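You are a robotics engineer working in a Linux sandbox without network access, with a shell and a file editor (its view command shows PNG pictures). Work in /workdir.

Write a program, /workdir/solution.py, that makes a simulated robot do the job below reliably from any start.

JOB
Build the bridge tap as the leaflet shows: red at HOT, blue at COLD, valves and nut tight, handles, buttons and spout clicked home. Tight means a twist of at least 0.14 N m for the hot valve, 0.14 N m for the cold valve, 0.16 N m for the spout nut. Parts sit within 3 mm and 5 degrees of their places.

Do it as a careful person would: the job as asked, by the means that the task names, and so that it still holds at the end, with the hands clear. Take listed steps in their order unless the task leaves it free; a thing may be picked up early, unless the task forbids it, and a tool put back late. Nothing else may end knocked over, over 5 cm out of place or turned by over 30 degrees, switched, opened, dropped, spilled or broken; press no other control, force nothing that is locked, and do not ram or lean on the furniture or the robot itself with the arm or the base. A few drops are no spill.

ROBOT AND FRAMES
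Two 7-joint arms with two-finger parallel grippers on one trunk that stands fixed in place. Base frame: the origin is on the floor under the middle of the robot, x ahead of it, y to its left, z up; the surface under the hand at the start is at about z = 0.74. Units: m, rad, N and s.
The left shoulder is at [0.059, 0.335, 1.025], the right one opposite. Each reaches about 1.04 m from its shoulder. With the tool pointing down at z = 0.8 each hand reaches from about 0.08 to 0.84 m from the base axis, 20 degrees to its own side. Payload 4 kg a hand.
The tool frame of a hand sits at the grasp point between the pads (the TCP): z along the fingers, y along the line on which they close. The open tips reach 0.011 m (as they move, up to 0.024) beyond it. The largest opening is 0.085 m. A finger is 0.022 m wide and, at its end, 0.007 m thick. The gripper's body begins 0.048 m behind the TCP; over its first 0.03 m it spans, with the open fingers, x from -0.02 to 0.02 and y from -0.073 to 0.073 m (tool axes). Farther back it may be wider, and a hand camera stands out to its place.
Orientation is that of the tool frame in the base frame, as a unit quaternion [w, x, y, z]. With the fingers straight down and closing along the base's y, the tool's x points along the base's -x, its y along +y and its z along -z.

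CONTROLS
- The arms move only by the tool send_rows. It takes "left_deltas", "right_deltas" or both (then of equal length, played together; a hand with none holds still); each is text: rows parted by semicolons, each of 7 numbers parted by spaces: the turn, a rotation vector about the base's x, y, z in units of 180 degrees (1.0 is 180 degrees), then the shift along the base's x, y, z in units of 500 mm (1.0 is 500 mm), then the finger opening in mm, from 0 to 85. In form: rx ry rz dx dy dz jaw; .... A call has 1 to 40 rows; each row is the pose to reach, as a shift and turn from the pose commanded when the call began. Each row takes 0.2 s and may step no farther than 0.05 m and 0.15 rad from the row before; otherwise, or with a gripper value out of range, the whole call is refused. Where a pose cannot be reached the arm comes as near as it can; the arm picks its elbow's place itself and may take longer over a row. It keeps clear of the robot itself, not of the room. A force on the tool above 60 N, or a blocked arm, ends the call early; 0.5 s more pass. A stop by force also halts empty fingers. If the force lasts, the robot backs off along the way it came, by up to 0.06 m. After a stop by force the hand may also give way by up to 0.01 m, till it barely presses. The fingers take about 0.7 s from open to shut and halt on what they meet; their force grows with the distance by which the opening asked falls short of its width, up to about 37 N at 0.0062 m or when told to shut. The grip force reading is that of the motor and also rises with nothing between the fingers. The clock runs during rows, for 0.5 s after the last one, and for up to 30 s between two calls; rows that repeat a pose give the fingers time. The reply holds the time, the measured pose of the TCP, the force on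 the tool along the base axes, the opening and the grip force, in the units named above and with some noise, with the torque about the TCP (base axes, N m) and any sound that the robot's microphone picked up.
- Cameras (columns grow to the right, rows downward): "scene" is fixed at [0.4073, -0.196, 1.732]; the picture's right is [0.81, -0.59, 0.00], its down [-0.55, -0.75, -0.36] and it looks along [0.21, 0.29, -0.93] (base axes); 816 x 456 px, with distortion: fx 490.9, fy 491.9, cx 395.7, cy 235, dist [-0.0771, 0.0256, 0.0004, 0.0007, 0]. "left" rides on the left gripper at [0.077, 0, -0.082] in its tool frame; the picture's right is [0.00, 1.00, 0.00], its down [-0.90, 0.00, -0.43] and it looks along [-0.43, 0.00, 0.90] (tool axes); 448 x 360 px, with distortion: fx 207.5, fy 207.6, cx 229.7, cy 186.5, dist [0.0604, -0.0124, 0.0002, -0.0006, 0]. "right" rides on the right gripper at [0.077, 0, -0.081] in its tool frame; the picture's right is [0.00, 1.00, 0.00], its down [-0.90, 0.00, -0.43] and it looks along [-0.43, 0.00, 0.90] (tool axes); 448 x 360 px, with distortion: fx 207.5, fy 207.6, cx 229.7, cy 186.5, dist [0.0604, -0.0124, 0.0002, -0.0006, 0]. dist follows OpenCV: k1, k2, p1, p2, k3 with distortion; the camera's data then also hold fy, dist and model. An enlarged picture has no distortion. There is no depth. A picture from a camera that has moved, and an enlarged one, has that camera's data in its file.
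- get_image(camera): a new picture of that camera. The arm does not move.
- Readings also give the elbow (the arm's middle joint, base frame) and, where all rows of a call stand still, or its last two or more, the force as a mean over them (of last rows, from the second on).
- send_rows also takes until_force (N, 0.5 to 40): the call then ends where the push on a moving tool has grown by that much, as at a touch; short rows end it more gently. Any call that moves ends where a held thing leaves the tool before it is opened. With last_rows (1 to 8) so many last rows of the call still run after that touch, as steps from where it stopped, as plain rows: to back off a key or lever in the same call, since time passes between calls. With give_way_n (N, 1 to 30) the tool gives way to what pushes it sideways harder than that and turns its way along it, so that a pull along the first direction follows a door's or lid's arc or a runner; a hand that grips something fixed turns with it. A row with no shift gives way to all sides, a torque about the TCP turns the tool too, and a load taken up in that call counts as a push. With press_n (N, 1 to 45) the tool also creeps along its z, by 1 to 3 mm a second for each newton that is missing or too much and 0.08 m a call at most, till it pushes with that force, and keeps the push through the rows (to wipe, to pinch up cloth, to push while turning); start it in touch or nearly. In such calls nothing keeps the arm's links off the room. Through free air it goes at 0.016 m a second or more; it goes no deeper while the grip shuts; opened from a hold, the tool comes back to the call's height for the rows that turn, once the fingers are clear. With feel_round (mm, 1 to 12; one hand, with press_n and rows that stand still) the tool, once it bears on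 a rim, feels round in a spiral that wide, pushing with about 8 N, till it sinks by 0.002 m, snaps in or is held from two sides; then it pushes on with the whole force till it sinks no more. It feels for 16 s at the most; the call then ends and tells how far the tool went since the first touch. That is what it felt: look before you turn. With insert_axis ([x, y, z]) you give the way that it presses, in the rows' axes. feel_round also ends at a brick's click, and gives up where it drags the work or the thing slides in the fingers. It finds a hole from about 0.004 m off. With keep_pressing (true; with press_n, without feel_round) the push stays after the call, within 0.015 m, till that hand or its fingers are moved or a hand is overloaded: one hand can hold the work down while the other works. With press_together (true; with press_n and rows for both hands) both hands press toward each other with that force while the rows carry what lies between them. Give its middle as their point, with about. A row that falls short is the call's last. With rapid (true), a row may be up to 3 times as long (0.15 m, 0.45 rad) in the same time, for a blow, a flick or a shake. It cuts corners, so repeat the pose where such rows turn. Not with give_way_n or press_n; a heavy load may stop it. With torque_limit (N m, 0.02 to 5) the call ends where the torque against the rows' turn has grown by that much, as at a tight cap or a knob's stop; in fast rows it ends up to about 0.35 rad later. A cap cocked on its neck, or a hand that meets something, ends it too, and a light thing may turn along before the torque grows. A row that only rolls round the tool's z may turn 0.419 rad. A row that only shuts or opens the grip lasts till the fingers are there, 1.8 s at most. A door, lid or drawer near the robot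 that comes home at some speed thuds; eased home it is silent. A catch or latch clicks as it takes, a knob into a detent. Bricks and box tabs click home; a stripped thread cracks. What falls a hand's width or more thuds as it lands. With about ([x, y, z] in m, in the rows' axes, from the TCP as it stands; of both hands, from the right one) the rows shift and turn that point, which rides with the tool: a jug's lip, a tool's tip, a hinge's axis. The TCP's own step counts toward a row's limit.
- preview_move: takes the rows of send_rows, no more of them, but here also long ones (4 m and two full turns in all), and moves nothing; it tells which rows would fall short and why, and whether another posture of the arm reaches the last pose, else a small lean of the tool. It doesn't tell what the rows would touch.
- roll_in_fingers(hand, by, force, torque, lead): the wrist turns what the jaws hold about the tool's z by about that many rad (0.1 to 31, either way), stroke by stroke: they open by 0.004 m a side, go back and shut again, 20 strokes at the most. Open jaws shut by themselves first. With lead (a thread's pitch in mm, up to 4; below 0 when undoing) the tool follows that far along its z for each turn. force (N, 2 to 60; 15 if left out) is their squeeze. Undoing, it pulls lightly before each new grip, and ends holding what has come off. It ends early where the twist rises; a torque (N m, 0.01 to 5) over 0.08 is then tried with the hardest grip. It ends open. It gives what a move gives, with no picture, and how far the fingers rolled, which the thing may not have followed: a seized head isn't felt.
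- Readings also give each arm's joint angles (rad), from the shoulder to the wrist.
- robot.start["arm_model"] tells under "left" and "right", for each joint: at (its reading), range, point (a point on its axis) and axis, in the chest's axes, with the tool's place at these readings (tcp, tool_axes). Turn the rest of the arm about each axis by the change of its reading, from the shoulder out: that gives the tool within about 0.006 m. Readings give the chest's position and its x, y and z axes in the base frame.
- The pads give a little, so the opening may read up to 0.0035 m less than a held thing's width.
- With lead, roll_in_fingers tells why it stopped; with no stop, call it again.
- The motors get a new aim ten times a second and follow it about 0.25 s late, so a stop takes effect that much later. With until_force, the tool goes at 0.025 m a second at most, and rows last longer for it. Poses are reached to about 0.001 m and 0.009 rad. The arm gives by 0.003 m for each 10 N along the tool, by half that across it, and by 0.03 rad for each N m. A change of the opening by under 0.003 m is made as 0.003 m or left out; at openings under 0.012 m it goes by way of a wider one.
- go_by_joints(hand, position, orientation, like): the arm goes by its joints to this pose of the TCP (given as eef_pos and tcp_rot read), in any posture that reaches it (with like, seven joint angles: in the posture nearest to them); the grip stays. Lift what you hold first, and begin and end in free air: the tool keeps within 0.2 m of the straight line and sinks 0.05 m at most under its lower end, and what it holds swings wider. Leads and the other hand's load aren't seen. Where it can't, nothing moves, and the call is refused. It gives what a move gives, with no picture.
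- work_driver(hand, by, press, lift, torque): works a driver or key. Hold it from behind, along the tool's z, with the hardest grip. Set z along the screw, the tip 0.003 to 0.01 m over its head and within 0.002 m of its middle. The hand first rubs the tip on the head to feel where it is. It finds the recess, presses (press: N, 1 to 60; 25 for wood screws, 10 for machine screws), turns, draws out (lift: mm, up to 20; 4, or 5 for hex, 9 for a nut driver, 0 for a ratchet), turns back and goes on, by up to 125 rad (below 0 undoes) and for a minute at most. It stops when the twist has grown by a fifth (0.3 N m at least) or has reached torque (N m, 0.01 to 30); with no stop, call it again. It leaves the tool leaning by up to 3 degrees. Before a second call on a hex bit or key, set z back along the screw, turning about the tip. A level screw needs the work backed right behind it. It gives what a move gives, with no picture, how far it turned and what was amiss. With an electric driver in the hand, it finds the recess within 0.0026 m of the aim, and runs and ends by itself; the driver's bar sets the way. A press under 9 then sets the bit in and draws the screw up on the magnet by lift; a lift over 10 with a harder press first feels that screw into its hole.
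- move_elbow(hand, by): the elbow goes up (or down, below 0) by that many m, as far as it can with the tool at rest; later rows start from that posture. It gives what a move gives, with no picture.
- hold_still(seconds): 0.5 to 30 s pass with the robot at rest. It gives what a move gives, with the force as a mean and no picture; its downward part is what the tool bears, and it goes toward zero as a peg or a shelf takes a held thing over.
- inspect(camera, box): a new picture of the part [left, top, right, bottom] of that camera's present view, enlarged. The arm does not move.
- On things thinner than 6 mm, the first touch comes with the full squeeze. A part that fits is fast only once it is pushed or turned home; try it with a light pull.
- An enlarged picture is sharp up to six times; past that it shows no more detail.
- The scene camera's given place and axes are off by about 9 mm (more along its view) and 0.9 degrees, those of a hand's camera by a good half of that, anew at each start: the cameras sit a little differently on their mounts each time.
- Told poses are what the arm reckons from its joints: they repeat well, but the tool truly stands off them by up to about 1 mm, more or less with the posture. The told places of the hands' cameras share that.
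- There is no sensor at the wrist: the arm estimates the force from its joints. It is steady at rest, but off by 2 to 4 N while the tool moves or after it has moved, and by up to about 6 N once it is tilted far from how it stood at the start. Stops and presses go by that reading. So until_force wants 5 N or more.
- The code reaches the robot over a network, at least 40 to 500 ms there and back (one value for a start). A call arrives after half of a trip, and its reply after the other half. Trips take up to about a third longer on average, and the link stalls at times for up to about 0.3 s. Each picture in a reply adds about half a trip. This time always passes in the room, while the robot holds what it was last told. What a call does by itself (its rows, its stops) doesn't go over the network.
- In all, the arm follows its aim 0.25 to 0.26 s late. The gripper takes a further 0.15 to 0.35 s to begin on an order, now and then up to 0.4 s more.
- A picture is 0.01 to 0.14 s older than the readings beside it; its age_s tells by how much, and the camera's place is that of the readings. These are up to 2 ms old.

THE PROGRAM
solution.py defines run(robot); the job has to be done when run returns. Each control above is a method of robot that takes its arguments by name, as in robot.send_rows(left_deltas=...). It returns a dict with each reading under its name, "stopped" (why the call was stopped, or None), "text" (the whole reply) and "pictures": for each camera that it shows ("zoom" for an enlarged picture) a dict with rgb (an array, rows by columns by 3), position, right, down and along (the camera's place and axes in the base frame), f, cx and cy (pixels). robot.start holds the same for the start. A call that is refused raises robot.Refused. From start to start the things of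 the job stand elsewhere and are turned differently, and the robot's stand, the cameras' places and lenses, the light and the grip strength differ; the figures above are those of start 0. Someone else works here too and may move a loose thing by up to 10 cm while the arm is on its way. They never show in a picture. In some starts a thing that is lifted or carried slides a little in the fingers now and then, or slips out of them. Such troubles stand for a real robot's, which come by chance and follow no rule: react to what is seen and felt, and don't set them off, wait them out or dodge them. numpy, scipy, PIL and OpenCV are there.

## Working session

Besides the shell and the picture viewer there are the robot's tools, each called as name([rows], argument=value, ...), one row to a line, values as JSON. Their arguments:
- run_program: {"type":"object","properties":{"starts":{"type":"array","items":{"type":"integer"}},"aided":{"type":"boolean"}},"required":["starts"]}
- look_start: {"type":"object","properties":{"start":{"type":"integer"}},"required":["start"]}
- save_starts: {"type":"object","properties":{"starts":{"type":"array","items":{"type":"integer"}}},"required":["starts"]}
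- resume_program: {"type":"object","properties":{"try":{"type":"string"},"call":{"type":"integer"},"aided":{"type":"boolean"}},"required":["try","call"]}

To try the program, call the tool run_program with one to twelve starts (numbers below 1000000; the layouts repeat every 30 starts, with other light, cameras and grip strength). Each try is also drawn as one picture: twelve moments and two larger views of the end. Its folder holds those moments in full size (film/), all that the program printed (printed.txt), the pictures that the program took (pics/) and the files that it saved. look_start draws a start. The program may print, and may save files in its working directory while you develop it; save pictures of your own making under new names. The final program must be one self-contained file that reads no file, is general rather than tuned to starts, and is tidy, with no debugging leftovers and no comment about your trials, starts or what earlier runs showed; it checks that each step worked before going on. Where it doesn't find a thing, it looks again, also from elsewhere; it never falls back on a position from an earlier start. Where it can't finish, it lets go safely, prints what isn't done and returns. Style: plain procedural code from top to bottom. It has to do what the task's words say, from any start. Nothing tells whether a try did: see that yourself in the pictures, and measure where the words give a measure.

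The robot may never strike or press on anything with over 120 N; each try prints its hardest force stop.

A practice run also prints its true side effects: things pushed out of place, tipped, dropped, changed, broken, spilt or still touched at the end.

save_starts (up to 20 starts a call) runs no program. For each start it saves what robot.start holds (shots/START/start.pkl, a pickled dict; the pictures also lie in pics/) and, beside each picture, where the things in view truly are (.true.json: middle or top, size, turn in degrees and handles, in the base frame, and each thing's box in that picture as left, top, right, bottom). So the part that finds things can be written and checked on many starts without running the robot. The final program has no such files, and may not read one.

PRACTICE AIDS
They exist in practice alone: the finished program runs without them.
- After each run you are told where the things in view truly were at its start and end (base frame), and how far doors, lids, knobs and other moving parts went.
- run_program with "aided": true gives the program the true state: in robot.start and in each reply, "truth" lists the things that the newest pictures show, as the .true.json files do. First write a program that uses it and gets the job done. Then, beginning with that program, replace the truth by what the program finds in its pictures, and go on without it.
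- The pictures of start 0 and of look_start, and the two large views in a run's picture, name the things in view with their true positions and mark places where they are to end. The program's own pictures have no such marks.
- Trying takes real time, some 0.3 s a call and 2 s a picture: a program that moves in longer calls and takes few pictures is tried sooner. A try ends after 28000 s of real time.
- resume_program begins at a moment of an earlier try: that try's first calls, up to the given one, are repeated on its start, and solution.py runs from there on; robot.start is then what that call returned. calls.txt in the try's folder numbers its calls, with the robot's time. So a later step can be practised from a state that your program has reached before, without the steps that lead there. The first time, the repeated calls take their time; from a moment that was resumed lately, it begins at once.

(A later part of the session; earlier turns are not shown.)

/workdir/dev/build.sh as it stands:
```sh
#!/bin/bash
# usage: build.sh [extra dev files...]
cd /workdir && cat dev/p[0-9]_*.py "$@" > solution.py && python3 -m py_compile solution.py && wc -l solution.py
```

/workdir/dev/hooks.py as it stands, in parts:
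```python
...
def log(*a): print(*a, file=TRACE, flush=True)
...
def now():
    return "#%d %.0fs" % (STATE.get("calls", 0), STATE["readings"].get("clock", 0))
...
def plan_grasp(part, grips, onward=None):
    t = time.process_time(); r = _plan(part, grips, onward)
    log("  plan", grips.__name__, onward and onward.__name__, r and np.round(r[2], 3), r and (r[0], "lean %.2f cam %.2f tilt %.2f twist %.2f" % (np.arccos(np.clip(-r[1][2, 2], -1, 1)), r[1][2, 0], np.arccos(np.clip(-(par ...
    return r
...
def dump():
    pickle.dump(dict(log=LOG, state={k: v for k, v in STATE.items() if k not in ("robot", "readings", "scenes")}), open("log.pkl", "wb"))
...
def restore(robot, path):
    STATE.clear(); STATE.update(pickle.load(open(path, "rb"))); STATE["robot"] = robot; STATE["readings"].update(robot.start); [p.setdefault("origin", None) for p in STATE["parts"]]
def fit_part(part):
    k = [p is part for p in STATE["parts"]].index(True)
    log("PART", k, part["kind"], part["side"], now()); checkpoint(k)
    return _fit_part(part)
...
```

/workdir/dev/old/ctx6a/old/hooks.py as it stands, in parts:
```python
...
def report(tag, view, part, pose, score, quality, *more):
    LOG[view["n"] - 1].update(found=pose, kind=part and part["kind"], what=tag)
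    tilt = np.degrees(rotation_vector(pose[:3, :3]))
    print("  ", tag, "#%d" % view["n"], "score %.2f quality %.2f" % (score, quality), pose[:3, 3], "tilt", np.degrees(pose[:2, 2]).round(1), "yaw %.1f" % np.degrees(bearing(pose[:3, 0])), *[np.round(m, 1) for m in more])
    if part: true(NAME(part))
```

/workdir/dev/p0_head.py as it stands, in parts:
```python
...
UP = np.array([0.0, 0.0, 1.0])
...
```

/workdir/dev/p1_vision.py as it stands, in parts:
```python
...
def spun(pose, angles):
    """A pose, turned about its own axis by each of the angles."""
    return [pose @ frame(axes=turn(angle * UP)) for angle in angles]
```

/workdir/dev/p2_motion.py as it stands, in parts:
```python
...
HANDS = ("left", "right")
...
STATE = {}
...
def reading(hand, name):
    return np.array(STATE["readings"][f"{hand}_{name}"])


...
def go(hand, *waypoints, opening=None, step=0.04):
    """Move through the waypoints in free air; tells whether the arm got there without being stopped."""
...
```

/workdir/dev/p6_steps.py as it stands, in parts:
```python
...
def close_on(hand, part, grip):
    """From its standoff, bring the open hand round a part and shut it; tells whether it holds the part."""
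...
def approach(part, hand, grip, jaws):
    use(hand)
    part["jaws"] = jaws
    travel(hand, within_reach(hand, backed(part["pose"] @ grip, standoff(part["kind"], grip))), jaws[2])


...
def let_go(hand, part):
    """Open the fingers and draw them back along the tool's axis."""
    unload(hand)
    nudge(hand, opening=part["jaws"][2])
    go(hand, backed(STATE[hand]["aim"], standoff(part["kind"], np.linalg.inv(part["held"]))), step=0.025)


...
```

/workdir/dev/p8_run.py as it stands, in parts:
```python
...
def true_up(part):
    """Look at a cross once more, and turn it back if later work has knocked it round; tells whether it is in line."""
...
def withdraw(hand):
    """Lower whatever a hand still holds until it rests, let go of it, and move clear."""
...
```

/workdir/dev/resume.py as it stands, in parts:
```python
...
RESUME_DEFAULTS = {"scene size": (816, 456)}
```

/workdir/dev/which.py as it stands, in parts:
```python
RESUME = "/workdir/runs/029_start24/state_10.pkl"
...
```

```bash
cd /workdir && cat dev/p5_survey.py
```

```text
# ---------------------------------------------------------------- finding things

# Where the hands look, in turn, until all is found: the middles of patches of the table within their reach.
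PATCHES = [(0.69, 0.18), (0.69, -0.18), (0.56, -0.3), (0.56, 0.3), (0.55, 0), (0.78, 0), (0.72, 0.36), (0.72, -0.36)]
# How far the board reaches beyond the things that stand on it.
MARGIN = (0.045, 0.065)


def overlook(point):
    """Bring the nearer hand high over a point; gives the hand and four views of the patch round it."""
    hand = use(nearest_hand(point))
    distance = np.linalg.norm((point - STATE[hand]["shoulder"])[:2])
    lean = np.interp(distance, [0.45, 0.8], [0.25, 0.65])
    travel(hand, viewing_pose(hand, point, 0.33, lean=lean, above=0.1), opening=0.085)
    return hand, [look(hand, point + [x, y, 0], 0.125) for x in (-0.085, 0.085) for y in (-0.1, 0.1)]


def hints(views, shape, rests, count):
    """The likeliest poses of a shape in several views, with their scores."""
    found = [best_of([view], shape, [pose], 0.004) for view in views for _, pose in scan(view, shape, rests)[:count]]
    return sorted(found, key=first, reverse=True)


def find_tap(level, heights):
    """Find the body by its middle, its turn by its columns, and its sides by its labels."""
    shape = built_tap()
    for x, y in [(0.66, 0)] + PATCHES:
        hand, views = overlook(np.array([x, y, level + 0.05]))
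        for _, pose in hints(views, built_at(None)[0], [frame((0, 0, level))], 2)[:4]:
            view = look(hand, place(pose, BOSS_TOP), 0.13)
            poses = [p for height in heights for p in spun(shifted(pose, height * UP), np.arange(0, np.pi, 0.035))]
            quality, pose = measure([view], shape, poses, 0.02, effort=fit)
            if quality > GOOD_FIT and read_labels(view, frame(pose[:3, 3], turn(bearing(pose[:3, 0]) * UP))):
                return True
    return False


def colour_of(view, kind, pose):
    if kind in COLOURED:
        return "red" if redness(view, place(pose, circle(0.008, middle_of(SHAPES[kind])[2], 24))) > 0.05 else "blue"
    return None


def suits(part, kind, colour):
    return part["kind"] == kind and (kind not in COLOURED or part["side"] == colour)


def stored_pose(kind):
    return frame((0, 0, STATE["tap"][2, 3] + KINDS[kind]["stored"]))


def identify(view, point):
    """The quality, kind and pose of the upright part that best explains what a view shows at a point."""
    results = []
    for kind, rest in ((kind, stored_pose(kind)) for kind in KINDS):
        shape = SHAPES[kind][:2]
        middle = place(rest, middle_of(shape))
        pose = shifted(rest, on_plane(view, project(view, point), middle[2]) - middle)
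        quality, pose = measure([view], shape, [pose], 0.016, holder(kind, pose), fit)
        results.append((quality, kind, pose))
    return max(results, key=first)


def find_turn(kind, pose, others=()):
    """Go and look at a cross or a spout whose axis is known; gives the quality and its whole pose."""
    reach = np.linalg.norm(SKINS[kind][:, :2], axis=1).max()
    centre = place(pose, SKINS[kind].mean(0) * UP)
    views = views_from(use(nearest_hand(centre)), centre, 0.13 + 1.6 * reach, 1.1 * reach + 0.012, (0, 0.2 + 5 * reach))
    return measure(views, SHAPES[kind], spun(pose, np.arange(0, SYMMETRY[kind], 0.04)), 0.01, others)


def survey(point):
    """Note every part still unaccounted for that stands upright in a patch."""
    hand, views = overlook(point)
    wanted = [part for part in STATE["parts"] if part["pose"] is None]
    found = [(score, place(pose, middle_of(SHAPES[kind]))) for kind in {part["kind"] for part in wanted}
             for score, pose in hints(views, SHAPES[kind][:2], [stored_pose(kind)], 3)]
    examined = [place(part["pose"], middle_of(SHAPES[part["kind"]])) for part in STATE["parts"] if part["pose"] is not None]
    sightings = []
    for score, middle in sorted(found, key=first, reverse=True):
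        beside_tap = np.any(np.abs(local(STATE["tap"], middle)[:2]) > (0.06, 0.125))
        if score > 0.36 and beside_tap and all(np.linalg.norm((middle - other)[:2]) > 0.024 for other in examined):
            examined.append(middle)
            view = look(hand, middle, 0.04)
            quality, kind, pose = identify(view, middle)
            sightings.append((quality, kind, colour_of(view, kind, pose), pose))
    for quality, kind, colour, pose in sorted(sightings, key=first, reverse=True):
        takers = [part for part in wanted if part["pose"] is None and suits(part, kind, colour)]
        taken = any(part["pose"] is not None and np.linalg.norm(part["pose"][:2, 3] - pose[:2, 3]) < 0.02 for part in STATE["parts"])
        if quality > GOOD_FIT and takers and not taken:
            takers[0]["pose"] = pose
            STATE["homes"].append(pose[:3, 3])
            STATE["wood"] += [wood_round(kind, pose)] if holder(kind, pose) else []
            STATE["board"] = np.min(STATE["homes"], 0)[:2] - MARGIN, np.max(STATE["homes"], 0)[:2] + MARGIN
    for part in wanted:
        if part["pose"] is not None and part["kind"] in SYMMETRY:
            quality, pose = find_turn(part["kind"], part["pose"], holder(part["kind"], part["pose"]))
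            part["pose"] = pose if quality > 0.4 else None


def find_parts():
    for x, y in PATCHES:
        if any(part["pose"] is None for part in STATE["parts"]):
            survey(np.array([x, y, STATE["tap"][2, 3] + 0.02]))


# ---------------------------------------------------------------- finding what has been moved or has fallen

def scene_view():
    """The fixed camera's picture, without distortion, with both arms at rest."""
    for hand in HANDS:
        park(hand)
        unwind(hand)
    picture = act("inspect", camera="scene", box=[0, 0, *STATE["scene size"]])["pictures"]["zoom"]
    return make_view(picture, STATE["scene error"] @ camera_pose(picture), np.zeros(6), [])


def calibrate_scene():
    """Find how the fixed camera really sits, by the body and the parts where the hands have seen them."""
    view, things = scene_view(), [(BODY, STATE["tap"])]
    things += [(SHAPES[part["kind"]][:2], part["pose"]) for part in STATE["parts"] if part["pose"] is not None]
    shape = [solid for solids, pose in things for solid in moved(solids, pose)]
    quality, pose = fit_hard([view], shape, best_of([view], shape, [frame()], 0.07)[1], [0.02] * 6)
    if quality > 0.3:
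        STATE["scene error"] = np.linalg.inv(pose)


def changes(before, view, size):
    """The strength and place of each spot where the fixed camera's view has changed by more than a slight shift."""
    height = STATE["tap"][2, 3] + 0.012
    blur = 0.4 * size * view["f"] / (view["camera"][2, 3] - height)
    near, change = np.ones((3, 3)), 0
    for a, b in itertools.permutations((before["image"], view["image"])):
        change += np.linalg.norm(a - np.clip(a, (cv2.erode(b, near) + b) / 2, (cv2.dilate(b, near) + b) / 2), axis=-1)
    change = cv2.GaussianBlur(np.clip(change - 3 * np.median(change), 0, 3), (0, 0), blur)
    peaks = np.argwhere((change == cv2.dilate(change, np.ones((7, 7)))) & (change > 0.1))
    found = [(change[row, column], on_plane(view, (column, row), height)) for row, column in peaks]
    return [(strength, point) for strength, point in found if 0.28 < point[0] < BACK + 0.02 and abs(point[1]) < SIDE]


def ways_to_lie(kind):
    """Turns of a part that sample all the ways in which it may come to lie."""
    spins = AZIMUTHS[AZIMUTHS < SYMMETRY.get(kind, 0.1) - 0.01]
    return [turn(a * UP) @ turn([0, tilt, 0]) @ turn(spin * UP) for tilt in np.linspace(0, np.pi, 13) for spin in spins
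            for a in np.linspace(0, 2 * np.pi, int(1 + 26 * np.sin(tilt)), endpoint=False)]


def centre_of(kind, pose):
    return place(pose, CENTRES[kind])


def likely_poses(views, kind, point, reach):
    """The poses, in any way of lying and at any height that there is near a point, that best explain some views."""
    shape, points, ground = SHAPES[kind], obstacles(), STATE["tap"][2, 3]
    near = points[np.linalg.norm((points - point)[:, :2], axis=1) < reach + 0.01, 2] - ground
    step = SIZES[kind] / 22
    coarse = [shrunk(view, min(local(view["camera"], point)[2] / view["f"] / step, 1)) for view in views]
    shifts = np.moveaxis(np.mgrid[-reach:reach:step, -reach:reach:step, -0.015:0.016:1.5 * step], 0, -1)
    shifts = shifts.reshape(len(shifts), -1, 3)
    found = []
    for level in ground + np.arange(0.002, min(near.max(initial=0), 0.11) + 0.015, 0.03):
        centre = np.append(point[:2], level + CENTRES[kind][2])
        pixels = np.array([project(view, centre + shifts) - project(view, centre) for view in coarse])
        for axes in ways_to_lie(kind):
            foot = np.append((point - axes @ CENTRES[kind])[:2], level - (SKINS[kind] @ axes[2]).min())
            found.append(search_together(coarse, shape, frame(foot, axes), shifts, pixels))
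    found.sort(key=first, reverse=True)
    upright = [pose for _, pose in found if pose[2, 2] > 0.95]
    return upright[:6] + [pose for _, pose in found if pose[2, 2] <= 0.95][:40]


def tube_scores(views, axes, centres):
    """How well the spout's middle line runs along the streaks in some views, for many turns and centres."""
    line, total = centres[:, None] + (TUBE - CENTRES["spout"]) @ axes.transpose(0, 2, 1), 0
    for view in views:
        uv = project(view, line)
        along, uv = np.diff(uv, axis=1), (uv[:, 1:] + uv[:, :-1]) / 2
        channels = np.round(np.arctan2(along[..., 0], -along[..., 1]) * 12 / np.pi).astype(int) % 12
        u, v = np.moveaxis(np.clip(np.round(uv), 0, np.array(view["streaks"].shape[:0:-1]) - 1).astype(int), -1, 0)
        total = total + (view["streaks"][channels, v, u] * in_picture(view, uv)).mean(1)
    return total


def likely_spouts(views, point, reach):
    """Poses of the spout near a point: the best of very many, each bettered by ever smaller trial steps."""
    views = [shrunk(view, min(local(view["camera"], point)[2] / view["f"] / (1.2 * MM), 1)) for view in views]
    for view in views:
        view["streaks"] = np.array([cv2.GaussianBlur(edges, (0, 0), 4) for edges in edge_maps(view)])
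    turns = np.array(ways_to_lie("spout"))
    heights = STATE["tap"][2, 3] + 0.012 - ((TUBE - CENTRES["spout"]) @ turns[:, 2].T).min(0)
    found = []
    for shift in np.mgrid[-reach:reach:0.012, -reach:reach:0.012].reshape(2, -1).T:
        centres = np.c_[np.tile(point[:2] + shift, (len(turns), 1)), heights]
        scores = tube_scores(views, turns, centres)
        found += [(scores[k], turns[k], centres[k]) for k in np.argsort(scores)[-3:]]
    chance = np.random.default_rng(0)
    for size, keep in ((1, 200), (0.7, 100), (0.5, 60), (0.3, 40), (0.2, 30), (0.1, 20)):
        found = sorted(found, key=first, reverse=True)[:keep]
        for k, (_, axes, centre) in enumerate(found):
            steps = size * chance.normal(size=(400, 6)) * (np.arange(400) > 0)[:, None]
            turns, centres = turn(0.13 * steps[:, :3]) @ axes, centre + 0.007 * steps[:, 3:]
            found[k] = max(zip(tube_scores(views, turns, centres), turns, centres), key=first)
    return [frame(centre - axes @ CENTRES["spout"], axes) for _, axes, centre in found]


def accounted_for(kind, pose):
    """Whether the body or another part is known to be where this one seems to be."""
    if kind == "spout":
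        return False
    shapes = [built_at(side) for side in STATE["sites"]]
    shapes += [(SHAPES[part["kind"]], part["pose"]) for part in STATE["parts"] if part["pose"] is not None]
    marks, radius = [place(pose, middle_of(SHAPES[kind])), pose[:3, 3]], SHAPES[kind][0]["section"][:, 0].max()
    for (shape, at), mark in itertools.product(shapes, marks):
        alike = radius < shape[0]["section"][:, 0].max() + 0.007
        if alike and np.linalg.norm((place(at, middle_of(shape)) - mark) * [1, 1, 0.7]) < 0.004:
            return True
    probes = local(pose, place(STATE["tap"], BODY_SKIN))[:, None] + 0.0015 * np.vstack([np.eye(3), -np.eye(3)])
    return sum(within(solid, local(solid["frame"], probes)).all(1).sum() for solid in SHAPES[kind]) > 3


def may_be(part, view, pose):
    """Whether a thing at a pose can be this part."""
    kind = part["kind"]
    shows_top = unit(view["camera"][:3, 3] - pose[:3, 3]) @ pose[:3, 2] > 0.7
    return not accounted_for(kind, pose) and (not shows_top or suits(part, kind, colour_of(view, kind, pose)))


def best_pose(views, part, poses):
    """The quality and pose that come of fitting a part to some views from several poses."""
    kind, tap = part["kind"], [(built_tap(), STATE["tap"])]
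    for scale, keep, effort in ((0.5, 8, fit), (1, 2, fit), (1, 1, fit_hard)):
        copies = [shrunk(view, scale) for view in views]
        found = [effort(copies, SHAPES[kind], pose, LOOSE, tap + holder(kind, pose))[:2] for pose in poses]
        found = sorted((f for f in found if may_be(part, views[-1], f[1])), key=first, reverse=True)[:keep]
        poses = [pose for _, pose in found]
    return found[0] if found else (0, None)


def locate(part, point):
    """Look for a part that lies near a point in any way; gives the quality and pose of what fits best."""
    kind, size, found = part["kind"], SIZES[part["kind"]], []
    poses = [pose for pose in (part["last"], part["origin"], on_tap(part, "rest"))
             if pose is not None and np.linalg.norm((centre_of(kind, pose) - point)[:2]) < size]
    for reach, ways in ((0.03 + 0.4 * size, ((0.4, 0.8), (0, 0.1))), (0.01 + 0.4 * size, ((-0.6, 0.7), (1.0, 0.3)))):
        views = views_from(use(nearest_hand(point)), point, 0.19 + size, size + reach + 0.005, *ways)
        poses += likely_spouts(views, point, reach) if kind == "spout" else likely_poses(views, kind, point, reach)
        quality, pose = best_pose(views, part, poses)
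        if kind == "ring" and quality and pose[2, 2] < 0:
            pose = turned(pose, np.pi * pose[:3, 0], centre_of(kind, pose))
        found.append((quality, pose))
        if not 0.38 < quality < SURE_FIT:
            break
        point, poses = centre_of(kind, pose), [pose]
    return np.mean([quality for quality, _ in found]), max(found, key=first)[1]


def places_to_look(part, last):
    """Where a missing part may be: where the table has just changed, where it was last, and where it was taken."""
    view, ranked, places = scene_view(), [(0.35, last)], []
    if part["origin"] is not None:
        ranked.append((0.36, centre_of(part["kind"], part["origin"])))
    for age, before in ((0, STATE["scenes"][-1]), (0.6, STATE["scenes"][0])):
        for strength, point in changes(before, view, SIZES[part["kind"]]):
            emptied = any(np.linalg.norm((point - home)[:2]) < 0.014 for home in STATE["homes"])
            built_on = age > 0 and np.all(np.abs(local(STATE["tap"], point)[:2]) < (0.05, 0.12))
            faint = 0.15 * np.log(3 / strength)
            ranked.append((age + faint + np.linalg.norm((point - last)[:2]) + (emptied or built_on), point))
    for _, point in sorted(ranked, key=first)[:16]:
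        if all(np.linalg.norm((point - other)[:2]) > 0.015 for other in places):
            places.append(point)
    return places


def find_again(part):
    """Look for a part at its likely places, and then all over the table; tells whether it was found."""
    last = STATE["tap"][:3, 3] if part["last"] is None else centre_of(part["kind"], part["last"])
    best = 0, None
    for count, point in enumerate(places_to_look(part, last)):
        best = max(best, locate(part, point), key=first)
        # The longer nothing better turns up, the less a sighting has to show.
        if best[0] > max(0.6 - 0.025 * count, GOOD_FIT):
            break
    if best[0] > GOOD_FIT:
        part["pose"] = best[1]
    for x, y in [last[:2]] + PATCHES:
        if part["pose"] is None:
            survey(np.array([x, y, STATE["tap"][2, 3] + 0.02]))
    return part["pose"] is not None
```

```bash
cd /workdir && cat dev/p6_steps.py dev/p7_fast.py; cat dev/resume.py dev/which.py dev/hooks.py
```

```text
# ---------------------------------------------------------------- taking and setting in

PUSHES = (15, 25, 35, 45)
SQUARE = np.radians(2)
SIDE_VIEWS = ((0.45, 0.8), (1.2, 1.25))
SPARE_VIEWS = ((0, 1.1), (0.6, 1.3), (1.6, 1.2), (1.1, 0.7), (1.8, 0.6), (0.7, 0.3), (-0.4, 0.7))
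WRIST_BULK = [[-0.08, -0.08, -0.38], [0.08, 0.08, -0.17]]


def holding(hand, part):
    return part["jaws"][0] < reading(hand, "grip_width") < part["jaws"][1]


def empty(hand):
    return reading(hand, "grip_width") < 0.003


def small_turns(kind, reach):
    return np.arange(-reach, reach + 0.01, 0.04) if kind in SYMMETRY else [0]


def middle_seen(kind):
    """The point of a part to look at from the fingers."""
    return np.array([0, 0, KINDS[kind]["floor"] + 0.004])


def close_look(hand, part):
    """Measure a loose part from near by; tells whether it is there."""
    kind, pose = part["kind"], part["pose"]
    middle = place(pose, middle_seen(kind))
    view = look(hand, middle, max(0.045, 0.9 * SIZES[kind]))
    poses = [turned(pose, angle * UP, middle) for angle in small_turns(kind, 0.16)]
    quality, pose = measure([view], SHAPES[kind], poses, 0.015, holder(kind, pose))
    if quality > GOOD_FIT:
        part["pose"] = pose
    return quality > GOOD_FIT


def lose(part, pose):
    """Note that a part has to be looked for, starting at a pose."""
    part.update(pose=None, last=pose)


def fallen(part, pose):
    """Where a part that falls from a pose comes down."""
    points, foot = obstacles(part), pose[:3, 3]
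    under = points[(np.linalg.norm((points - foot)[:, :2], axis=1) < 0.012) & (points[:, 2] < foot[2]), 2]
    return shifted(pose, (under.max(initial=STATE["tap"][2, 3]) - foot[2]) * UP)


def close_on(hand, part, grip):
    """From its standoff, bring the open hand round a part and shut it; tells whether it holds the part."""
    pose, away = part["pose"] @ grip, standoff(part["kind"], grip)
    if go_exactly(hand, backed(pose, away - 0.012), pose):
        nudge(hand, opening=0)
    part["held"] = np.linalg.inv(tool_pose(hand)) @ part["pose"]
    part["held"][1, 3] = np.linalg.inv(grip)[1, 3]
    if holding(hand, part) and STATE[hand]["opening"] == 0:
        return True
    part["missed"].append(pose)
    let_go(hand, part)
    return False


def approach(part, hand, grip, jaws):
    use(hand)
    part["jaws"] = jaws
    travel(hand, within_reach(hand, backed(part["pose"] @ grip, standoff(part["kind"], grip))), jaws[2])


def own_view(hand, part):
    kind = part["kind"]
    return [look(hand, place(tool_pose(hand) @ part["held"], middle_seen(kind)), max(0.036, 0.7 * SIZES[kind]))]


def watching_ways(hand, points, middle, distance):
    """The two ways, well apart, from which a hand best sees some points past the other hand."""
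    tool, own, options = tool_pose(other_hand(hand)), box_points(hand_boxes(0.085), 0.03), []
    boxes = hand_boxes(reading(other_hand(hand), "grip_width"))
    bulk = np.vstack([boxes, [WRIST_BULK]])
    for rank, (aside, lean) in enumerate(SIDE_VIEWS + SPARE_VIEWS):
        pose = viewing_pose(hand, middle, distance, aside, lean=lean)
        eye = (pose @ STATE[hand]["told mount"])[:3, 3]
        cramped = any(gap(tool, bulk, place(p, own)) < 0.015 for p in route(hand, rest_pose(hand), [pose], 0.04))
        hidden = behind_boxes(bulk, tool, eye, points).mean()
        options.append((hidden + 2 * cramped + 0.06 * (rank > 1), unit(eye - middle), (aside, lean)))
    pairs = [(a[0] + b[0] + 3 * max(a[1] @ b[1] - 0.8, 0), (a[2], b[2])) for a, b in itertools.combinations(options, 2)]
    return min(pairs)[1]


def watched_views(hand, part):
    """Views, by the other hand's camera, of a held part and the site under it."""
    kind, tool, watcher, (shape, site) = part["kind"], tool_pose(hand), other_hand(hand), built_at(part["side"])
    points = np.vstack([place(tool @ part["held"], SKINS[kind]), place(site, middle_of(shape) + circle(0.02, -0.02, 8))])
    middle = (points.min(0) + points.max(0)) / 2
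    radius = np.linalg.norm(points - middle, axis=1).max() + 0.01
    distance = 0.19 + radius / 2
    views = views_from(watcher, middle, distance, radius, *watching_ways(watcher, points, middle, distance))
    park(watcher)
    return [dict(view, screens=[(tool, hand_boxes(reading(hand, "grip_width")))] + view["screens"]) for view in views]


def sight_held(hand, part, views):
    """Measure how the part sits in the fingers; tells whether it is still there, and hasn't swung far round."""
    kind, shape, tool = part["kind"], SHAPES[part["kind"]], views[0]["screens"][0][0]
    expected, best = tool @ part["held"], (0, None)
    # A part may have slid between the pads, spun between them, and tipped about the line on which they close.
    tips = np.linspace(-0.9, 0.9, 15) if kind == "spout" else np.linspace(-0.5, 0.5, 11)
    stages = [(0, [0], 1, 0.005, 0.002)]
    stages += [(slide, tips, 2.5, 0.015, 0.005) for slide in np.arange(0, KINDS[kind]["slack"] + 0.01, 0.02)]
    for slide, tips, spin, reach, spread in stages:
        slid = expected @ frame(-slide * UP)
        poses = [turned(pose, tip * tool[:3, 1], place(expected, middle_seen(kind)))
                 for tip in tips for pose in spun(slid, np.multiply(small_turns(kind, 0.12), spin))]
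        if best[0] < SURE_FIT:
            for pose in best_of(views, shape, poses, reach, level=False)[1], slid:
                if best[0] < SURE_FIT:
                    best = max(best, fit_hard(views, shape, pose, [spread] * 3 + [0.1] * 3, prior=slid), key=first)
    if best[0] < GOOD_FIT:
        return False
    part.update(held=np.linalg.inv(tool) @ best[1], sure=best[0] > 0.66)
    return holding(hand, part) and best[1][:3, 2] @ expected[:3, 2] > np.cos(0.3)


def sight_site(hand, part, views):
    """Measure where the part's site stands, as some views show it past the held part; tells whether it shows."""
    shape, pose = built_at(part["side"])
    others = [(SHAPES[part["kind"]], tool_pose(hand) @ part["held"])]
    start = best_of(views, shape, [pose], 0.012, others=others)[1]
    quality, found, _ = fit(views, shape, start, LEVEL if len(views) == 1 else FREE, others)
    shift = place(found - pose, middle_of(shape)) * [1, 1, 0]
    # A body that has been moved far may have turned too, and has to be found anew.
    if quality < 0.4 or np.linalg.norm(shift) > 0.007:
        return False
    STATE["tap"] = shifted(STATE["tap"], shift)
    return True


def hover_pose(part, spin, height):
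    return spun(shifted(on_tap(part, "entry"), height * UP), [spin])[0] @ np.linalg.inv(part["held"])


def foot_height(hand, part):
    return (tool_pose(hand) @ part["held"])[2, 3] - STATE["tap"][2, 3]


def line_up(hand, part, watched):
    """Carry the held part to just above its site, measuring both on the way.

    The other hand watches if asked to, and where the hand's own camera can't see past the part.
    """
    spin = best_delivery(hand, part, np.linalg.inv(part["held"]), obstacles(part))[1]
    near, (shape, site) = hover_pose(part, spin, 0.025), built_at(part["side"])
    if stretch(hand, near) > FULL_STRETCH + 0.01:
        return False
    if watched or part["kind"] == "spout" or -near[2, 2] < np.cos(0.6):
        travel(hand, hover_pose(part, spin, KINDS[part["kind"]]["slack"] + 0.016), step=0.035, load=part)
        views = holding(hand, part) and watched_views(hand, part)
        seen = views and sight_held(hand, part, views) and sight_site(hand, part, views)
    else:
        travel(hand, within_reach(hand, shifted(near, turn(heading(near) * UP) @ [-0.045, 0, 0])), step=0.035, load=part)
        seen = (holding(hand, part) and sight_held(hand, part, own_view(hand, part))
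                and sight_site(hand, part, [look(hand, place(site, middle_of(shape)), 0.04)])
                and go(hand, hover_pose(part, spin, 0.012), hover_pose(part, spin, 0.008), step=0.025)
                and sight_held(hand, part, own_view(hand, part)))
    lowered = spun(on_tap(part, "rest"), [spin])[0] @ np.linalg.inv(part["held"])
    room = seen and gap(lowered, hand_boxes(part["jaws"][2]), obstacles(part)) > 0
    return room and go_exactly(hand, hover_pose(part, spin, 0.008), hover_pose(part, spin, 0.003), within=0.7 * MM)


def set_in(hand, part):
    """Lower the held part into its site, feeling round for the way if need be; tells whether it found that."""
    sizes = KINDS[part["kind"]]
    rows = int(6 + (sizes["entry"] - sizes["rest"]) / 0.003)
    press(hand, 8, rows)
    if foot_height(hand, part) > sizes["led"] - 0.8 * MM and not STATE["clicked"]:
        nudge(hand, rows=5, press_n=10, insert_axis=[0, 0, -1], feel_round=3)
        press(hand, 8, rows)
    return sizes["seat"] - 0.008 < foot_height(hand, part) < sizes["led"] or STATE["clicked"]


def push(hand):
    """Push down harder and harder, until something clicks."""
    for force in PUSHES:
        if not STATE["clicked"]:
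            press(hand, force)
    for _ in range(2):
        if not STATE["clicked"] and 35 < reading(hand, "force")[2] < 50:
            nudge(hand, -0.003 * UP, rows=4)


def let_go(hand, part):
    """Open the fingers and draw them back along the tool's axis."""
    unload(hand)
    nudge(hand, opening=part["jaws"][2])
    go(hand, backed(STATE[hand]["aim"], standoff(part["kind"], np.linalg.inv(part["held"]))), step=0.025)


def put_down(hand, part, back):
    """Lower the held part until it rests, back where it was taken or else on a free spot, and let go of it."""
    pose, height = None if back else plan_release(hand, part), KINDS[part["kind"]]["sunk"] + 0.012
    pose = part["pose"] @ np.linalg.inv(part["held"]) if pose is None else pose
    travel(hand, within_reach(hand, shifted(pose, height * UP)), step=0.03, load=part)
    if not empty(hand):
        nudge(hand, pose[:3, 3] - STATE[hand]["aim"][:3, 3], rows=int(height / 0.004), until_force=8)
    lose(part, fallen(part, tool_pose(hand) @ part["held"]))
    let_go(hand, part)


def sight_placed(part, height):
    """Look at a part on the tap; tells whether it stands upright at its site at that height, and notes its pose."""
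    kind, expected, views = part["kind"], spun(on_tap(part, height), [-skew(part)])[0], []
    centre, size = centre_of(kind, expected), SIZES[kind]
    hand = use(nearest_hand(centre))
    for ways in ([SIDE_VIEWS, [(0.8, 1.0)]] if kind == "spout" else [[(0, 0.05 + 3 * size)], [(0.5, 0.6)]]):
        views += views_from(hand, centre, 0.14 + 1.15 * size, size + 0.018, *ways)
        quality, pose = measure(views, SHAPES[kind], spun(expected, small_turns(kind, 0.8)), 0.008, [built_at(part["side"])])
        if quality > GOOD_FIT and abs(pose[2, 3] - expected[2, 3]) < max(0.0023, size / 20) and pose[2, 2] > np.cos(0.07):
            part["pose"] = pose
            STATE["tap"] = shifted(STATE["tap"], (pose[:3, 3] - expected[:3, 3]) * [1, 1, 0])
            return True
    lose(part, expected)
    return False


def take(part, hand, grip, jaws):
    """Pick a part up, unless a close look leaves no room for that grip; a part that is missed counts as lost."""
    approach(part, hand, grip, jaws)
    part["origin"] = part["pose"]
    found_twice = part["last"] is not None and np.linalg.norm(centre_of(part["kind"], part["pose"] - part["last"])) < 0.003
    if close_look(hand, part) or found_twice:
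        if gap(part["pose"] @ grip, HAND_BOXES, obstacles(part)) < 0.002:
            return False
        if close_on(hand, part, grip):
            return True
    lose(part, part["pose"])
    return False


def lift(hand, part):
    unload(hand)
    go(hand, shifted(STATE[hand]["aim"], (KINDS[part["kind"]]["sunk"] + 0.01) * UP), step=0.015)


def lay_better(part):
    """Move a part that can't be brought from where and how it lies to a free spot, turning it over if need be."""
    plan = plan_grasp(part, any_grips)
    if plan is None:
        lose(part, part["pose"])
    elif take(part, *plan):
        lift(plan[0], part)
        put_down(plan[0], part, back=False)


def bring(part):
    """Take a part and set it in at its site. Where that fails, it is left to be looked for again."""
    plan = plan_grasp(part, proper_grips, delivery_cost)
    if plan is None:
        return lay_better(part)
    if not take(part, *plan):
        return
    hand, grip, _ = plan
    for attempt in range(3):
        lift(hand, part)
        if holding(hand, part) and line_up(hand, part, watched=attempt == 1) and set_in(hand, part):
            axes = turn(bearing((tool_pose(hand) @ part["held"])[:3, 0]) * UP)
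            part["pose"] = frame(on_tap(part, "rest")[:3, 3], axes)
            if part["kind"] in ("button", "spout") and part["sure"] and abs(skew(part)) < SQUARE:
                push(hand)
            let_go(hand, part)
            return STATE["clicked"] or sight_placed(part, "rest")
        if empty(hand):
            return lose(part, fallen(part, tool_pose(hand) @ part["held"]))
    part["missed"].append(part["pose"] @ grip)
    put_down(hand, part, back=part["pose"][2, 2] > 0.99)
    find_tap(STATE["tap"][2, 3], [0])


# ---------------------------------------------------------------- making fast

STROKE = 4 * np.pi / 3
PITCH = 1.5 * MM
TIGHT = 0.3


def screw_home(part):
    """Turn a part that rests on its thread clockwise, stroke by stroke; tells whether it came tight."""
    kind, pose = part["kind"], part["pose"]
    hand, opening = nearest_hand(pose[:3, 3]), KINDS[kind]["jaws"][1] + 0.009
    start = frame(pose[:3, 3]) @ grip_frame(kind, outward(hand, pose[:3, 3]) + STROKE / 2)
    use(hand)
    travel(hand, backed(start, standoff(kind, grip_frame(kind, 0))), opening)
    thread, lead = KINDS[kind]["rest"] - KINDS[kind]["seat"], PITCH * STROKE / (2 * np.pi)
    for sunk in np.arange(0, thread + 2 * lead, lead):
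        if not go_exactly(hand, shifted(start, -min(sunk, thread) * UP)):
            return False
        # The first stroke presses lightly, so that the thread takes.
        sink = lead + 0.002 * (sunk == 0)
        steps = np.arange(12) / 11
        if send(hand, [(-STROKE * t * UP, -sink * t * UP, 0) for t in steps], torque_limit=1.3 * TIGHT)["stopped"]:
            break
        send(hand, [(STROKE * t * UP, (sink - lead) * t * UP, opening) for t in steps])
    # It is tight when a fresh grip can hardly turn it with the whole torque.
    for _ in range(7):
        reply = act("roll_in_fingers", hand=hand, by=7, force=20, torque=TIGHT, lead=PITCH / MM)
        STATE[hand].update(aim=tool_pose(hand), opening=float(reading(hand, "grip_width")))
        firm = "twist" in str(reply["stopped"])
        if reply["stopped"] and (not firm or reply["fingers rolled"] < 0.1):
            break
    go(hand, shifted(STATE[hand]["aim"], 0.04 * UP), step=0.02)
    return firm


def set_square(part):
    """Turn a cross or a spout on the tap in line with the body; a spout that nearly was so is pushed home too."""
    plan = plan_grasp(part, proper_grips, squaring_cost)
    if plan is None:
        return
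    hand, grip, _ = plan
    approach(part, *plan)
    if close_on(hand, part, grip):
        go(hand, *squaring_poses(part, grip))
        if part["kind"] == "spout" and abs(skew(part)) < 0.15:
            push(hand)
        part["pose"] = on_tap(part, "rest")
        let_go(hand, part)


def push_home(part):
    """Push on a part's top with shut fingertips."""
    top = place(part["pose"], middle_of(SHAPES[part["kind"]]))
    hand = nearest_hand(top)
    use(hand)
    pose = frame(top + (fingertip(0) + 0.003) * UP, pointing(outward(hand, top)))
    travel(hand, backed(pose, 0.02), 0)
    if go_exactly(hand, pose):
        push(hand)
    unload(hand)
    go(hand, backed(pose, 0.03), step=0.02)


def make_fast(part):
    """Do the next thing that a part resting at its site needs; tells whether it is then home."""
    kind = part["kind"]
    if kind in ("shroud", "ring"):
        return True
    if kind in ("valve", "nut"):
        part["fast"] = screw_home(part)
    elif not STATE["clicked"] and (kind == "spout" or abs(skew(part)) > SQUARE):
        set_square(part)
    elif not STATE["clicked"]:
        push_home(part)
    part["fast"] |= STATE["clicked"]
    return sight_placed(part, "seat") and part["fast"]


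def run(robot):
    restore(robot, RESUME)
    for key, value in RESUME_DEFAULTS.items(): STATE.setdefault(key, value)
    try:
        for part in STATE["parts"]:
            if not part["fitted"]:
                part["fitted"] = fit_part(part)
                if not part["fitted"]: break
        for hand in HANDS: park(hand)
    finally:
        dump(); print("END", now(), "".join("+" if p["fitted"] else "-" for p in STATE["parts"]))
RESUME_DEFAULTS = {"scene size": (816, 456)}
RESUME = "/workdir/runs/029_start24/state_10.pkl"
WIDTHS, LAST_ROW = (0.020, 0.022), 15


# ================================================================ DEV ONLY
import pickle, sys, time, traceback
np.set_printoptions(suppress=True, linewidth=200, precision=4)
LOG = []
TRACE = open("trace.txt", "w")
def log(*a): print(*a, file=TRACE, flush=True)
TRUTH = {}
_act, _look, _fit, _measure, _identify, _press, _fit_part, _run, _locate, _changes, _plan, _lose, _screw = act, look, fit, measure, identify, press, fit_part, run, locate, changes, plan_grasp, lose, screw_home
def callers(skip=2):
    return [f.name for f in traceback.extract_stack()[:-skip] if f.filename == __file__ or "solution" in f.filename]
def now():
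    return "#%d %.0fs" % (STATE.get("calls", 0), STATE["readings"].get("clock", 0))
def act(control, **arguments):
    reply = _act(control, **arguments)
    STATE["calls"] = STATE.get("calls", 0) + 1
    seen = {}
    truth = reply.get("truth", None) if control == "inspect" else None
    for t in truth or []:
        seen.setdefault(t["name"], []).append(t)
    TRUTH.update(seen)
    extra = {k: v for k, v in reply.items() if k in ("stopped", "heard", "fingers rolled") and v is not None}
    if extra and control not in ("inspect", "get_image"):
        log("   !", now(), [c for c in callers() if c not in ("send", "nudge", "go")][-2:], str(extra).replace("; the commanded pose is now the measured one", "")[:170])
    LOG.append(dict(n=STATE["calls"], control=control, arguments=arguments, truth=truth, tag=callers(),
                    reply={k: v for k, v in reply.items() if k not in ("pictures", "truth", "text")},
                    aims={h: STATE[h]["aim"].copy() for h in HANDS}))
    return reply
def look(hand, point, radius):
    view = _look(hand, point, radius)
    LOG[-1].update(hand=hand, point=np.array(point), mount=np.array(STATE[hand]["mount"]), screens=view["screens"], told=view["told"],
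                   tap=STATE["tap"].copy(), fits=[], parts=[dict(p) for p in STATE["parts"]])
    view["n"], view["entry"] = STATE["calls"], LOG[-1]
    return view
def kind_of(shape):
    return next((k for k, s in SHAPES.items() if s[0] is shape[0]), "site")
def say(pose):
    return "%s tilt %.0f>%.0f yaw %.1f" % ((pose[:3, 3] * 1e3).round(1), np.degrees(np.arccos(np.clip(pose[2, 2], -1, 1))), np.degrees(bearing(pose[:3, 2])) * (abs(pose[2, 2]) < 0.9998), np.degrees(bearing(pose[:3, 0])))
def note(tag, view, kind, quality, pose):
    view["entry"]["fits"].append((tag, kind, quality, pose))
    log("  %-12s %s %-6s q %.2f" % (tag, now(), kind, quality), say(pose), nearest_true(kind, pose))
NAMES = {"shroud": "valve shroud", "ring": "bearing ring", "nut": "spout nut", "spout": "swivel spout", "site": "tap body", "boss": "tap body"}
def nearest_true(kind, pose):
    ts = [t for n, l in TRUTH.items() for t in l if n == NAMES.get(kind) or (kind not in NAMES and n.endswith(kind))]
    if not ts: return ""
    t = min(ts, key=lambda t: np.linalg.norm(np.array(t["centre"][:2]) - pose[:2, 3]))
    return "| %s %s y%s t%s" % (t["centre"], t["foot_top_z"][0], t["yaw"], t["tilt"])
def fit(views, shape, pose, spread, others=(), prior=None):
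    r = _fit(views, shape, pose, spread, others, prior)
    if sys._getframe(1).f_code.co_name == "sight_site": note("sight_site", views[0], kind_of(shape), r[0], r[1])
    return r
_fit_hard, _best_pose, _sight_held, _release = fit_hard, best_pose, sight_held, plan_release
def sight_held(hand, part, views):
    global fit_hard
    tries, before = [], part["held"].copy()
    def spy(views, *a, **k):
        tries.append((*_fit_hard(views, *a, **k), views[0])); return tries[-1][:2]
    fit_hard = spy
    try: r = _sight_held(hand, part, views)
    finally: fit_hard = _fit_hard
    if tries:
        q, pose, view = max(tries, key=first); note("sight_held%d" % len(tries), view, part["kind"], q, pose)
        for v in views[1:]: v["entry"]["fits"].append(("sight_held", part["kind"], q, pose))
        d = place(part["held"], middle_seen(part["kind"])) - place(before, middle_seen(part["kind"])); a = rotation_vector(part["held"][:3, :3] @ before[:3, :3].T)
        if np.abs(d).max() > 0.0015 or np.abs(a[:2]).max() > 0.035: log("   SLID", (d * 1e3).round(1), np.degrees(a).round(1))
    return r
def measure(views, shape, poses, reach, others=(), effort=_fit_hard):
    r = _measure(views, shape, poses, reach, others, effort)
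    c = callers()[-1]
    if c != "identify":
        note(c, views[-1], kind_of(shape), *r)
    return r
def best_pose(views, part, poses):
    r = _best_pose(views, part, poses)
    if r[1] is not None:
        views[0]["entry"]["fits"].append(("best_pose", part["kind"], *r)); note("best_pose", views[1], part["kind"], *r)
    return r
def plan_release(hand, part):
    t = time.process_time(); r = _release(hand, part)
    log("  release", r is not None and (say(r @ part["held"]), "tool tilt %.2f" % np.arccos(-r[2, 2])), "cpu %.1f" % (time.process_time() - t))
    return r
def identify(view, point):
    r = _identify(view, point)
    note("identify", view, r[1], r[0], r[2])
    return r
def locate(part, point):
    t = time.process_time()
    r = _locate(part, point)
    log("  LOCATE", now(), part["kind"], point.round(3), "found" if r[0] > 0.5 else "none", "cpu %.0f" % (time.process_time() - t))
    return r
def changes(before, view, size):
    r = _changes(before, view, size); log("  CHANGES", now(), [[*p[:2].round(3).tolist(), round(float(s), 1)] for s, p in sorted(r, key=first, reverse=True)[:8]]); return r
def plan_grasp(part, grips, onward=None):
    t = time.process_time(); r = _plan(part, grips, onward)
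    log("  plan", grips.__name__, onward and onward.__name__, r and np.round(r[2], 3), r and (r[0], "lean %.2f cam %.2f tilt %.2f twist %.2f" % (np.arccos(np.clip(-r[1][2, 2], -1, 1)), r[1][2, 0], np.arccos(np.clip(-(part["pose"] @ r[1])[2, 2], -1, 1)), twist(r[0], part["pose"] @ r[1]))), "cpu %.1f" % (time.process_time() - t))
    return r
def lose(part, pose):
    log("  LOST", now(), part["kind"], centre_of(part["kind"], pose).round(3), callers()[-1:], [float(reading(h, "grip_width")) for h in HANDS]); _lose(part, pose)
def screw_home(part):
    t = STATE["readings"]["clock"]; n = len(LOG); r = _screw(part)
    log("  screwed", r, now(), "took %.0f" % (STATE["readings"]["clock"] - t), "strokes", sum("torque_limit" in e["arguments"] for e in LOG[n:])); return r
def brief(hand, tag=""):
    r = STATE["readings"]
    log(tag, now(), hand, r[hand + "_eef_pos"], "F", r[hand + "_force"], "w", r[hand + "_grip_width"])
def true(*names):
    log("      truth", [(t["name"], t["centre"], t["foot_top_z"], t["yaw"], t["tilt"]) for n in names for t in TRUTH.get(n, [])])
def press(hand, force, rows=5):
    _press(hand, force, rows)
    held = [p for p in STATE["parts"] if "held" in p and not p["fitted"]]
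    brief(hand, "  press %d foot %s" % (force, ["%.1f" % (foot_height(hand, p) / MM) for p in held[-1:] if STATE[hand]["opening"] == 0 and holding(hand, p)]))
def dump():
    pickle.dump(dict(log=LOG, state={k: v for k, v in STATE.items() if k not in ("robot", "readings", "scenes")}), open("log.pkl", "wb"))
def checkpoint(name):
    pickle.dump({k: v[:1] if k == "scenes" else v for k, v in STATE.items() if k != "robot"}, open("state_%s.pkl" % name, "wb"))
def restore(robot, path):
    STATE.clear(); STATE.update(pickle.load(open(path, "rb"))); STATE["robot"] = robot; STATE["readings"].update(robot.start); [p.setdefault("origin", None) for p in STATE["parts"]]
def fit_part(part):
    k = [p is part for p in STATE["parts"]].index(True)
    log("PART", k, part["kind"], part["side"], now()); checkpoint(k)
    return _fit_part(part)
def run(robot):
    try:
        _run(robot)
    finally:
        dump()
        print("END", now(), "".join("+" if p["fitted"] else "-" for p in STATE["parts"]))
```

```bash
cd /workdir && cat > dev/knock.py <<'EOF'


def run(robot):
    restore(robot, RESUME)
    for key, value in RESUME_DEFAULTS.items(): STATE.setdefault(key, value)
    try:
        for part in STATE["parts"]:
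            if not part["fitted"]:
                part["fitted"] = fit_part(part)
        # dev: turn both crosses out of line, without telling the program
        for part, angle in zip([p for p in STATE["parts"] if p["kind"] == "handle"], (0.55, -0.3)):
            part["fitted"] = False
            keep = part["pose"].copy()
            hand, grip, jaws = plan_grasp(part, proper_grips, squaring_cost)
            approach(part, hand, grip, jaws)
            print("closed", close_on(hand, part, grip))
            go(hand, *[spun(part["pose"], [angle * k / 4])[0] @ grip for k in range(1, 5)])
            print("torque", reading(hand, "wrist_torque"))
            let_go(hand, part)
            part["pose"], part["fitted"] = keep, True
        for part in STATE["parts"]:
            if part["kind"] == "handle":
                log("TRUE UP", now())
                part["fitted"] = true_up(part)
        for hand in HANDS: withdraw(hand)
        report()
    finally:
        dump(); print("END", now(), "".join("+" if p["fitted"] else "-" for p in STATE["parts"]))
EOF
dev/build.sh dev/hooks.py dev/resume.py dev/which.py dev/knock.py
```

```text
1995 solution.py
```

resume_program(try="029_start24", call=371, aided=true)

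```text
start 24: the program ran to its end; ended at 770 s after 56 calls; force stops 0; side effects: none; picture: runs/040_start24/film.png
truly, at the start (base frame, m): valve shroud middle [0.595, 0.27, 0.763], turned -90.0 degrees; valve shroud middle [0.675, 0.27, 0.763], turned -90.0 degrees; bearing ring middle [0.755, 0.27, 0.755], turned -90.0 degrees; hot valve middle [0.66, 0.18, 0.783], turned -90.0 degrees; hot handle middle [0.595, -0.28, 0.764], turned -90.0 degrees; hot button middle [0.765, 0.18, 0.775], turned -90.0 degrees; cold valve middle [0.595, 0.18, 0.783], turned -90.0 degrees; cold handle middle [0.695, -0.28, 0.764], turned -70.0 degrees; cold button middle [0.715, 0.18, 0.775], turned -90.0 degrees; spout nut middle [0.57, -0.185, 0.759], turned -90.0 degrees; swivel spout middle [0.82, -0.073, 0.828], turned 180.0 degrees; tap body middle [0.665, 0.0, 0.792], turned -90.0 degrees; tap board middle [0.685, 0.0, 0.761], turned -90.0 degrees
truly, at the end (base frame, m): valve shroud middle [0.666, -0.076, 0.825], turned -121.0 degrees; valve shroud middle [0.665, 0.075, 0.825], turned -120.0 degrees; bearing ring middle [0.665, 0.0, 0.821], turned -120.0 degrees; hot handle middle [0.666, 0.075, 0.852], turned -93.0 degrees; hot button middle [0.666, 0.075, 0.867], turned -108.0 degrees; cold handle middle [0.665, -0.075, 0.852], turned -90.0 degrees; cold button middle [0.665, -0.075, 0.867], turned -135.0 degrees; spout nut middle [0.666, 0.0, 0.833], turned -74.0 degrees; swivel spout middle [0.611, 0.0, 0.889], turned -90.0 degrees
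closed True
torque [-0.01  0.07  0.12]
closed True
torque [-0.38  0.04  0.44]
END #427 770s +++++++++++
```

```bash
cd /workdir && cut -c1-220 runs/040_start24/trace.txt | tail -40
```

```text
PART 10 spout None #371 666s
  plan proper_grips delivery_cost [0.014 0.021 0.033] ('right', 'lean 0.80 cam 0.72 tilt 0.82 twist -0.01') cpu 0.4
  close_look   #377 675s spout  q 0.89 [ 820.1 -130.3  752.5] tilt 2>90 yaw 89.2 | [0.821, -0.074, 0.828] 0.748 y180.0 t2
  sight_held1  #386 693s spout  q 0.78 [666.1   0.3 896.9] tilt 0>0 yaw 179.9 | [0.612, 0.0, 0.974] 0.896 y-90.0 t0
  sight_site   #386 693s site   q 0.84 [666.   -1.4 751.5] tilt 0>0 yaw -0.3 | [0.665, 0.0, 0.792] 0.751 y-90.0 t0
  press 8 foot ['62.8'] #388 698s right [0.6683, -0.0102, 0.8761] F [-2.3, 0.1, 6.6] w 0.018
  press 15 foot ['62.7'] #389 700s right [0.6684, -0.0101, 0.876] F [-4.0, -2.1, 13.4] w 0.018
  press 25 foot ['62.7'] #390 702s right [0.6685, -0.0103, 0.8759] F [-6.5, -4.0, 23.5] w 0.018
   ! #391 703s ['press', 'press'] {'heard': 'snap'}
  press 35 foot ['61.7'] #391 703s right [0.6683, -0.0102, 0.8748] F [-9.6, -5.7, 32.2] w 0.018
  sight_placed #398 712s spout  q 0.81 [664.5  -0.5 812.5] tilt 1>0 yaw -179.5 | [0.611, 0.0, 0.889] 0.811 y-90.0 t0
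  plan proper_grips squaring_cost [0.02  0.026 0.038] ('right', 'lean 0.00 cam 0.00 tilt 0.00 twist -1.19') cpu 0.2
  plan proper_grips squaring_cost [0.02  0.026 0.038] ('left', 'lean 0.00 cam 0.00 tilt 0.00 twist 1.21') cpu 0.3
TRUE UP #412 739s
  sight_placed #415 745s handle q 0.72 [664.7 -75.2 838.8] tilt 0>-0 yaw 32.5 | [0.665, -0.075, 0.852] 0.839 y-58.0 t0
  plan proper_grips squaring_cost [0.02  0.026 0.038] ('right', 'lean 0.00 cam 0.00 tilt 0.00 twist -1.15') cpu 0.3
  sight_placed #423 760s handle q 0.76 [664.6 -75.2 838.4] tilt 1>-0 yaw 0.6 | [0.665, -0.075, 0.852] 0.839 y-90.0 t0
TRUE UP #423 760s
  sight_placed #426 766s handle q 0.66 [665.3  75.4 838.8] tilt 0>-0 yaw -3.6 | [0.666, 0.075, 0.852] 0.839 y-93.0 t0
```

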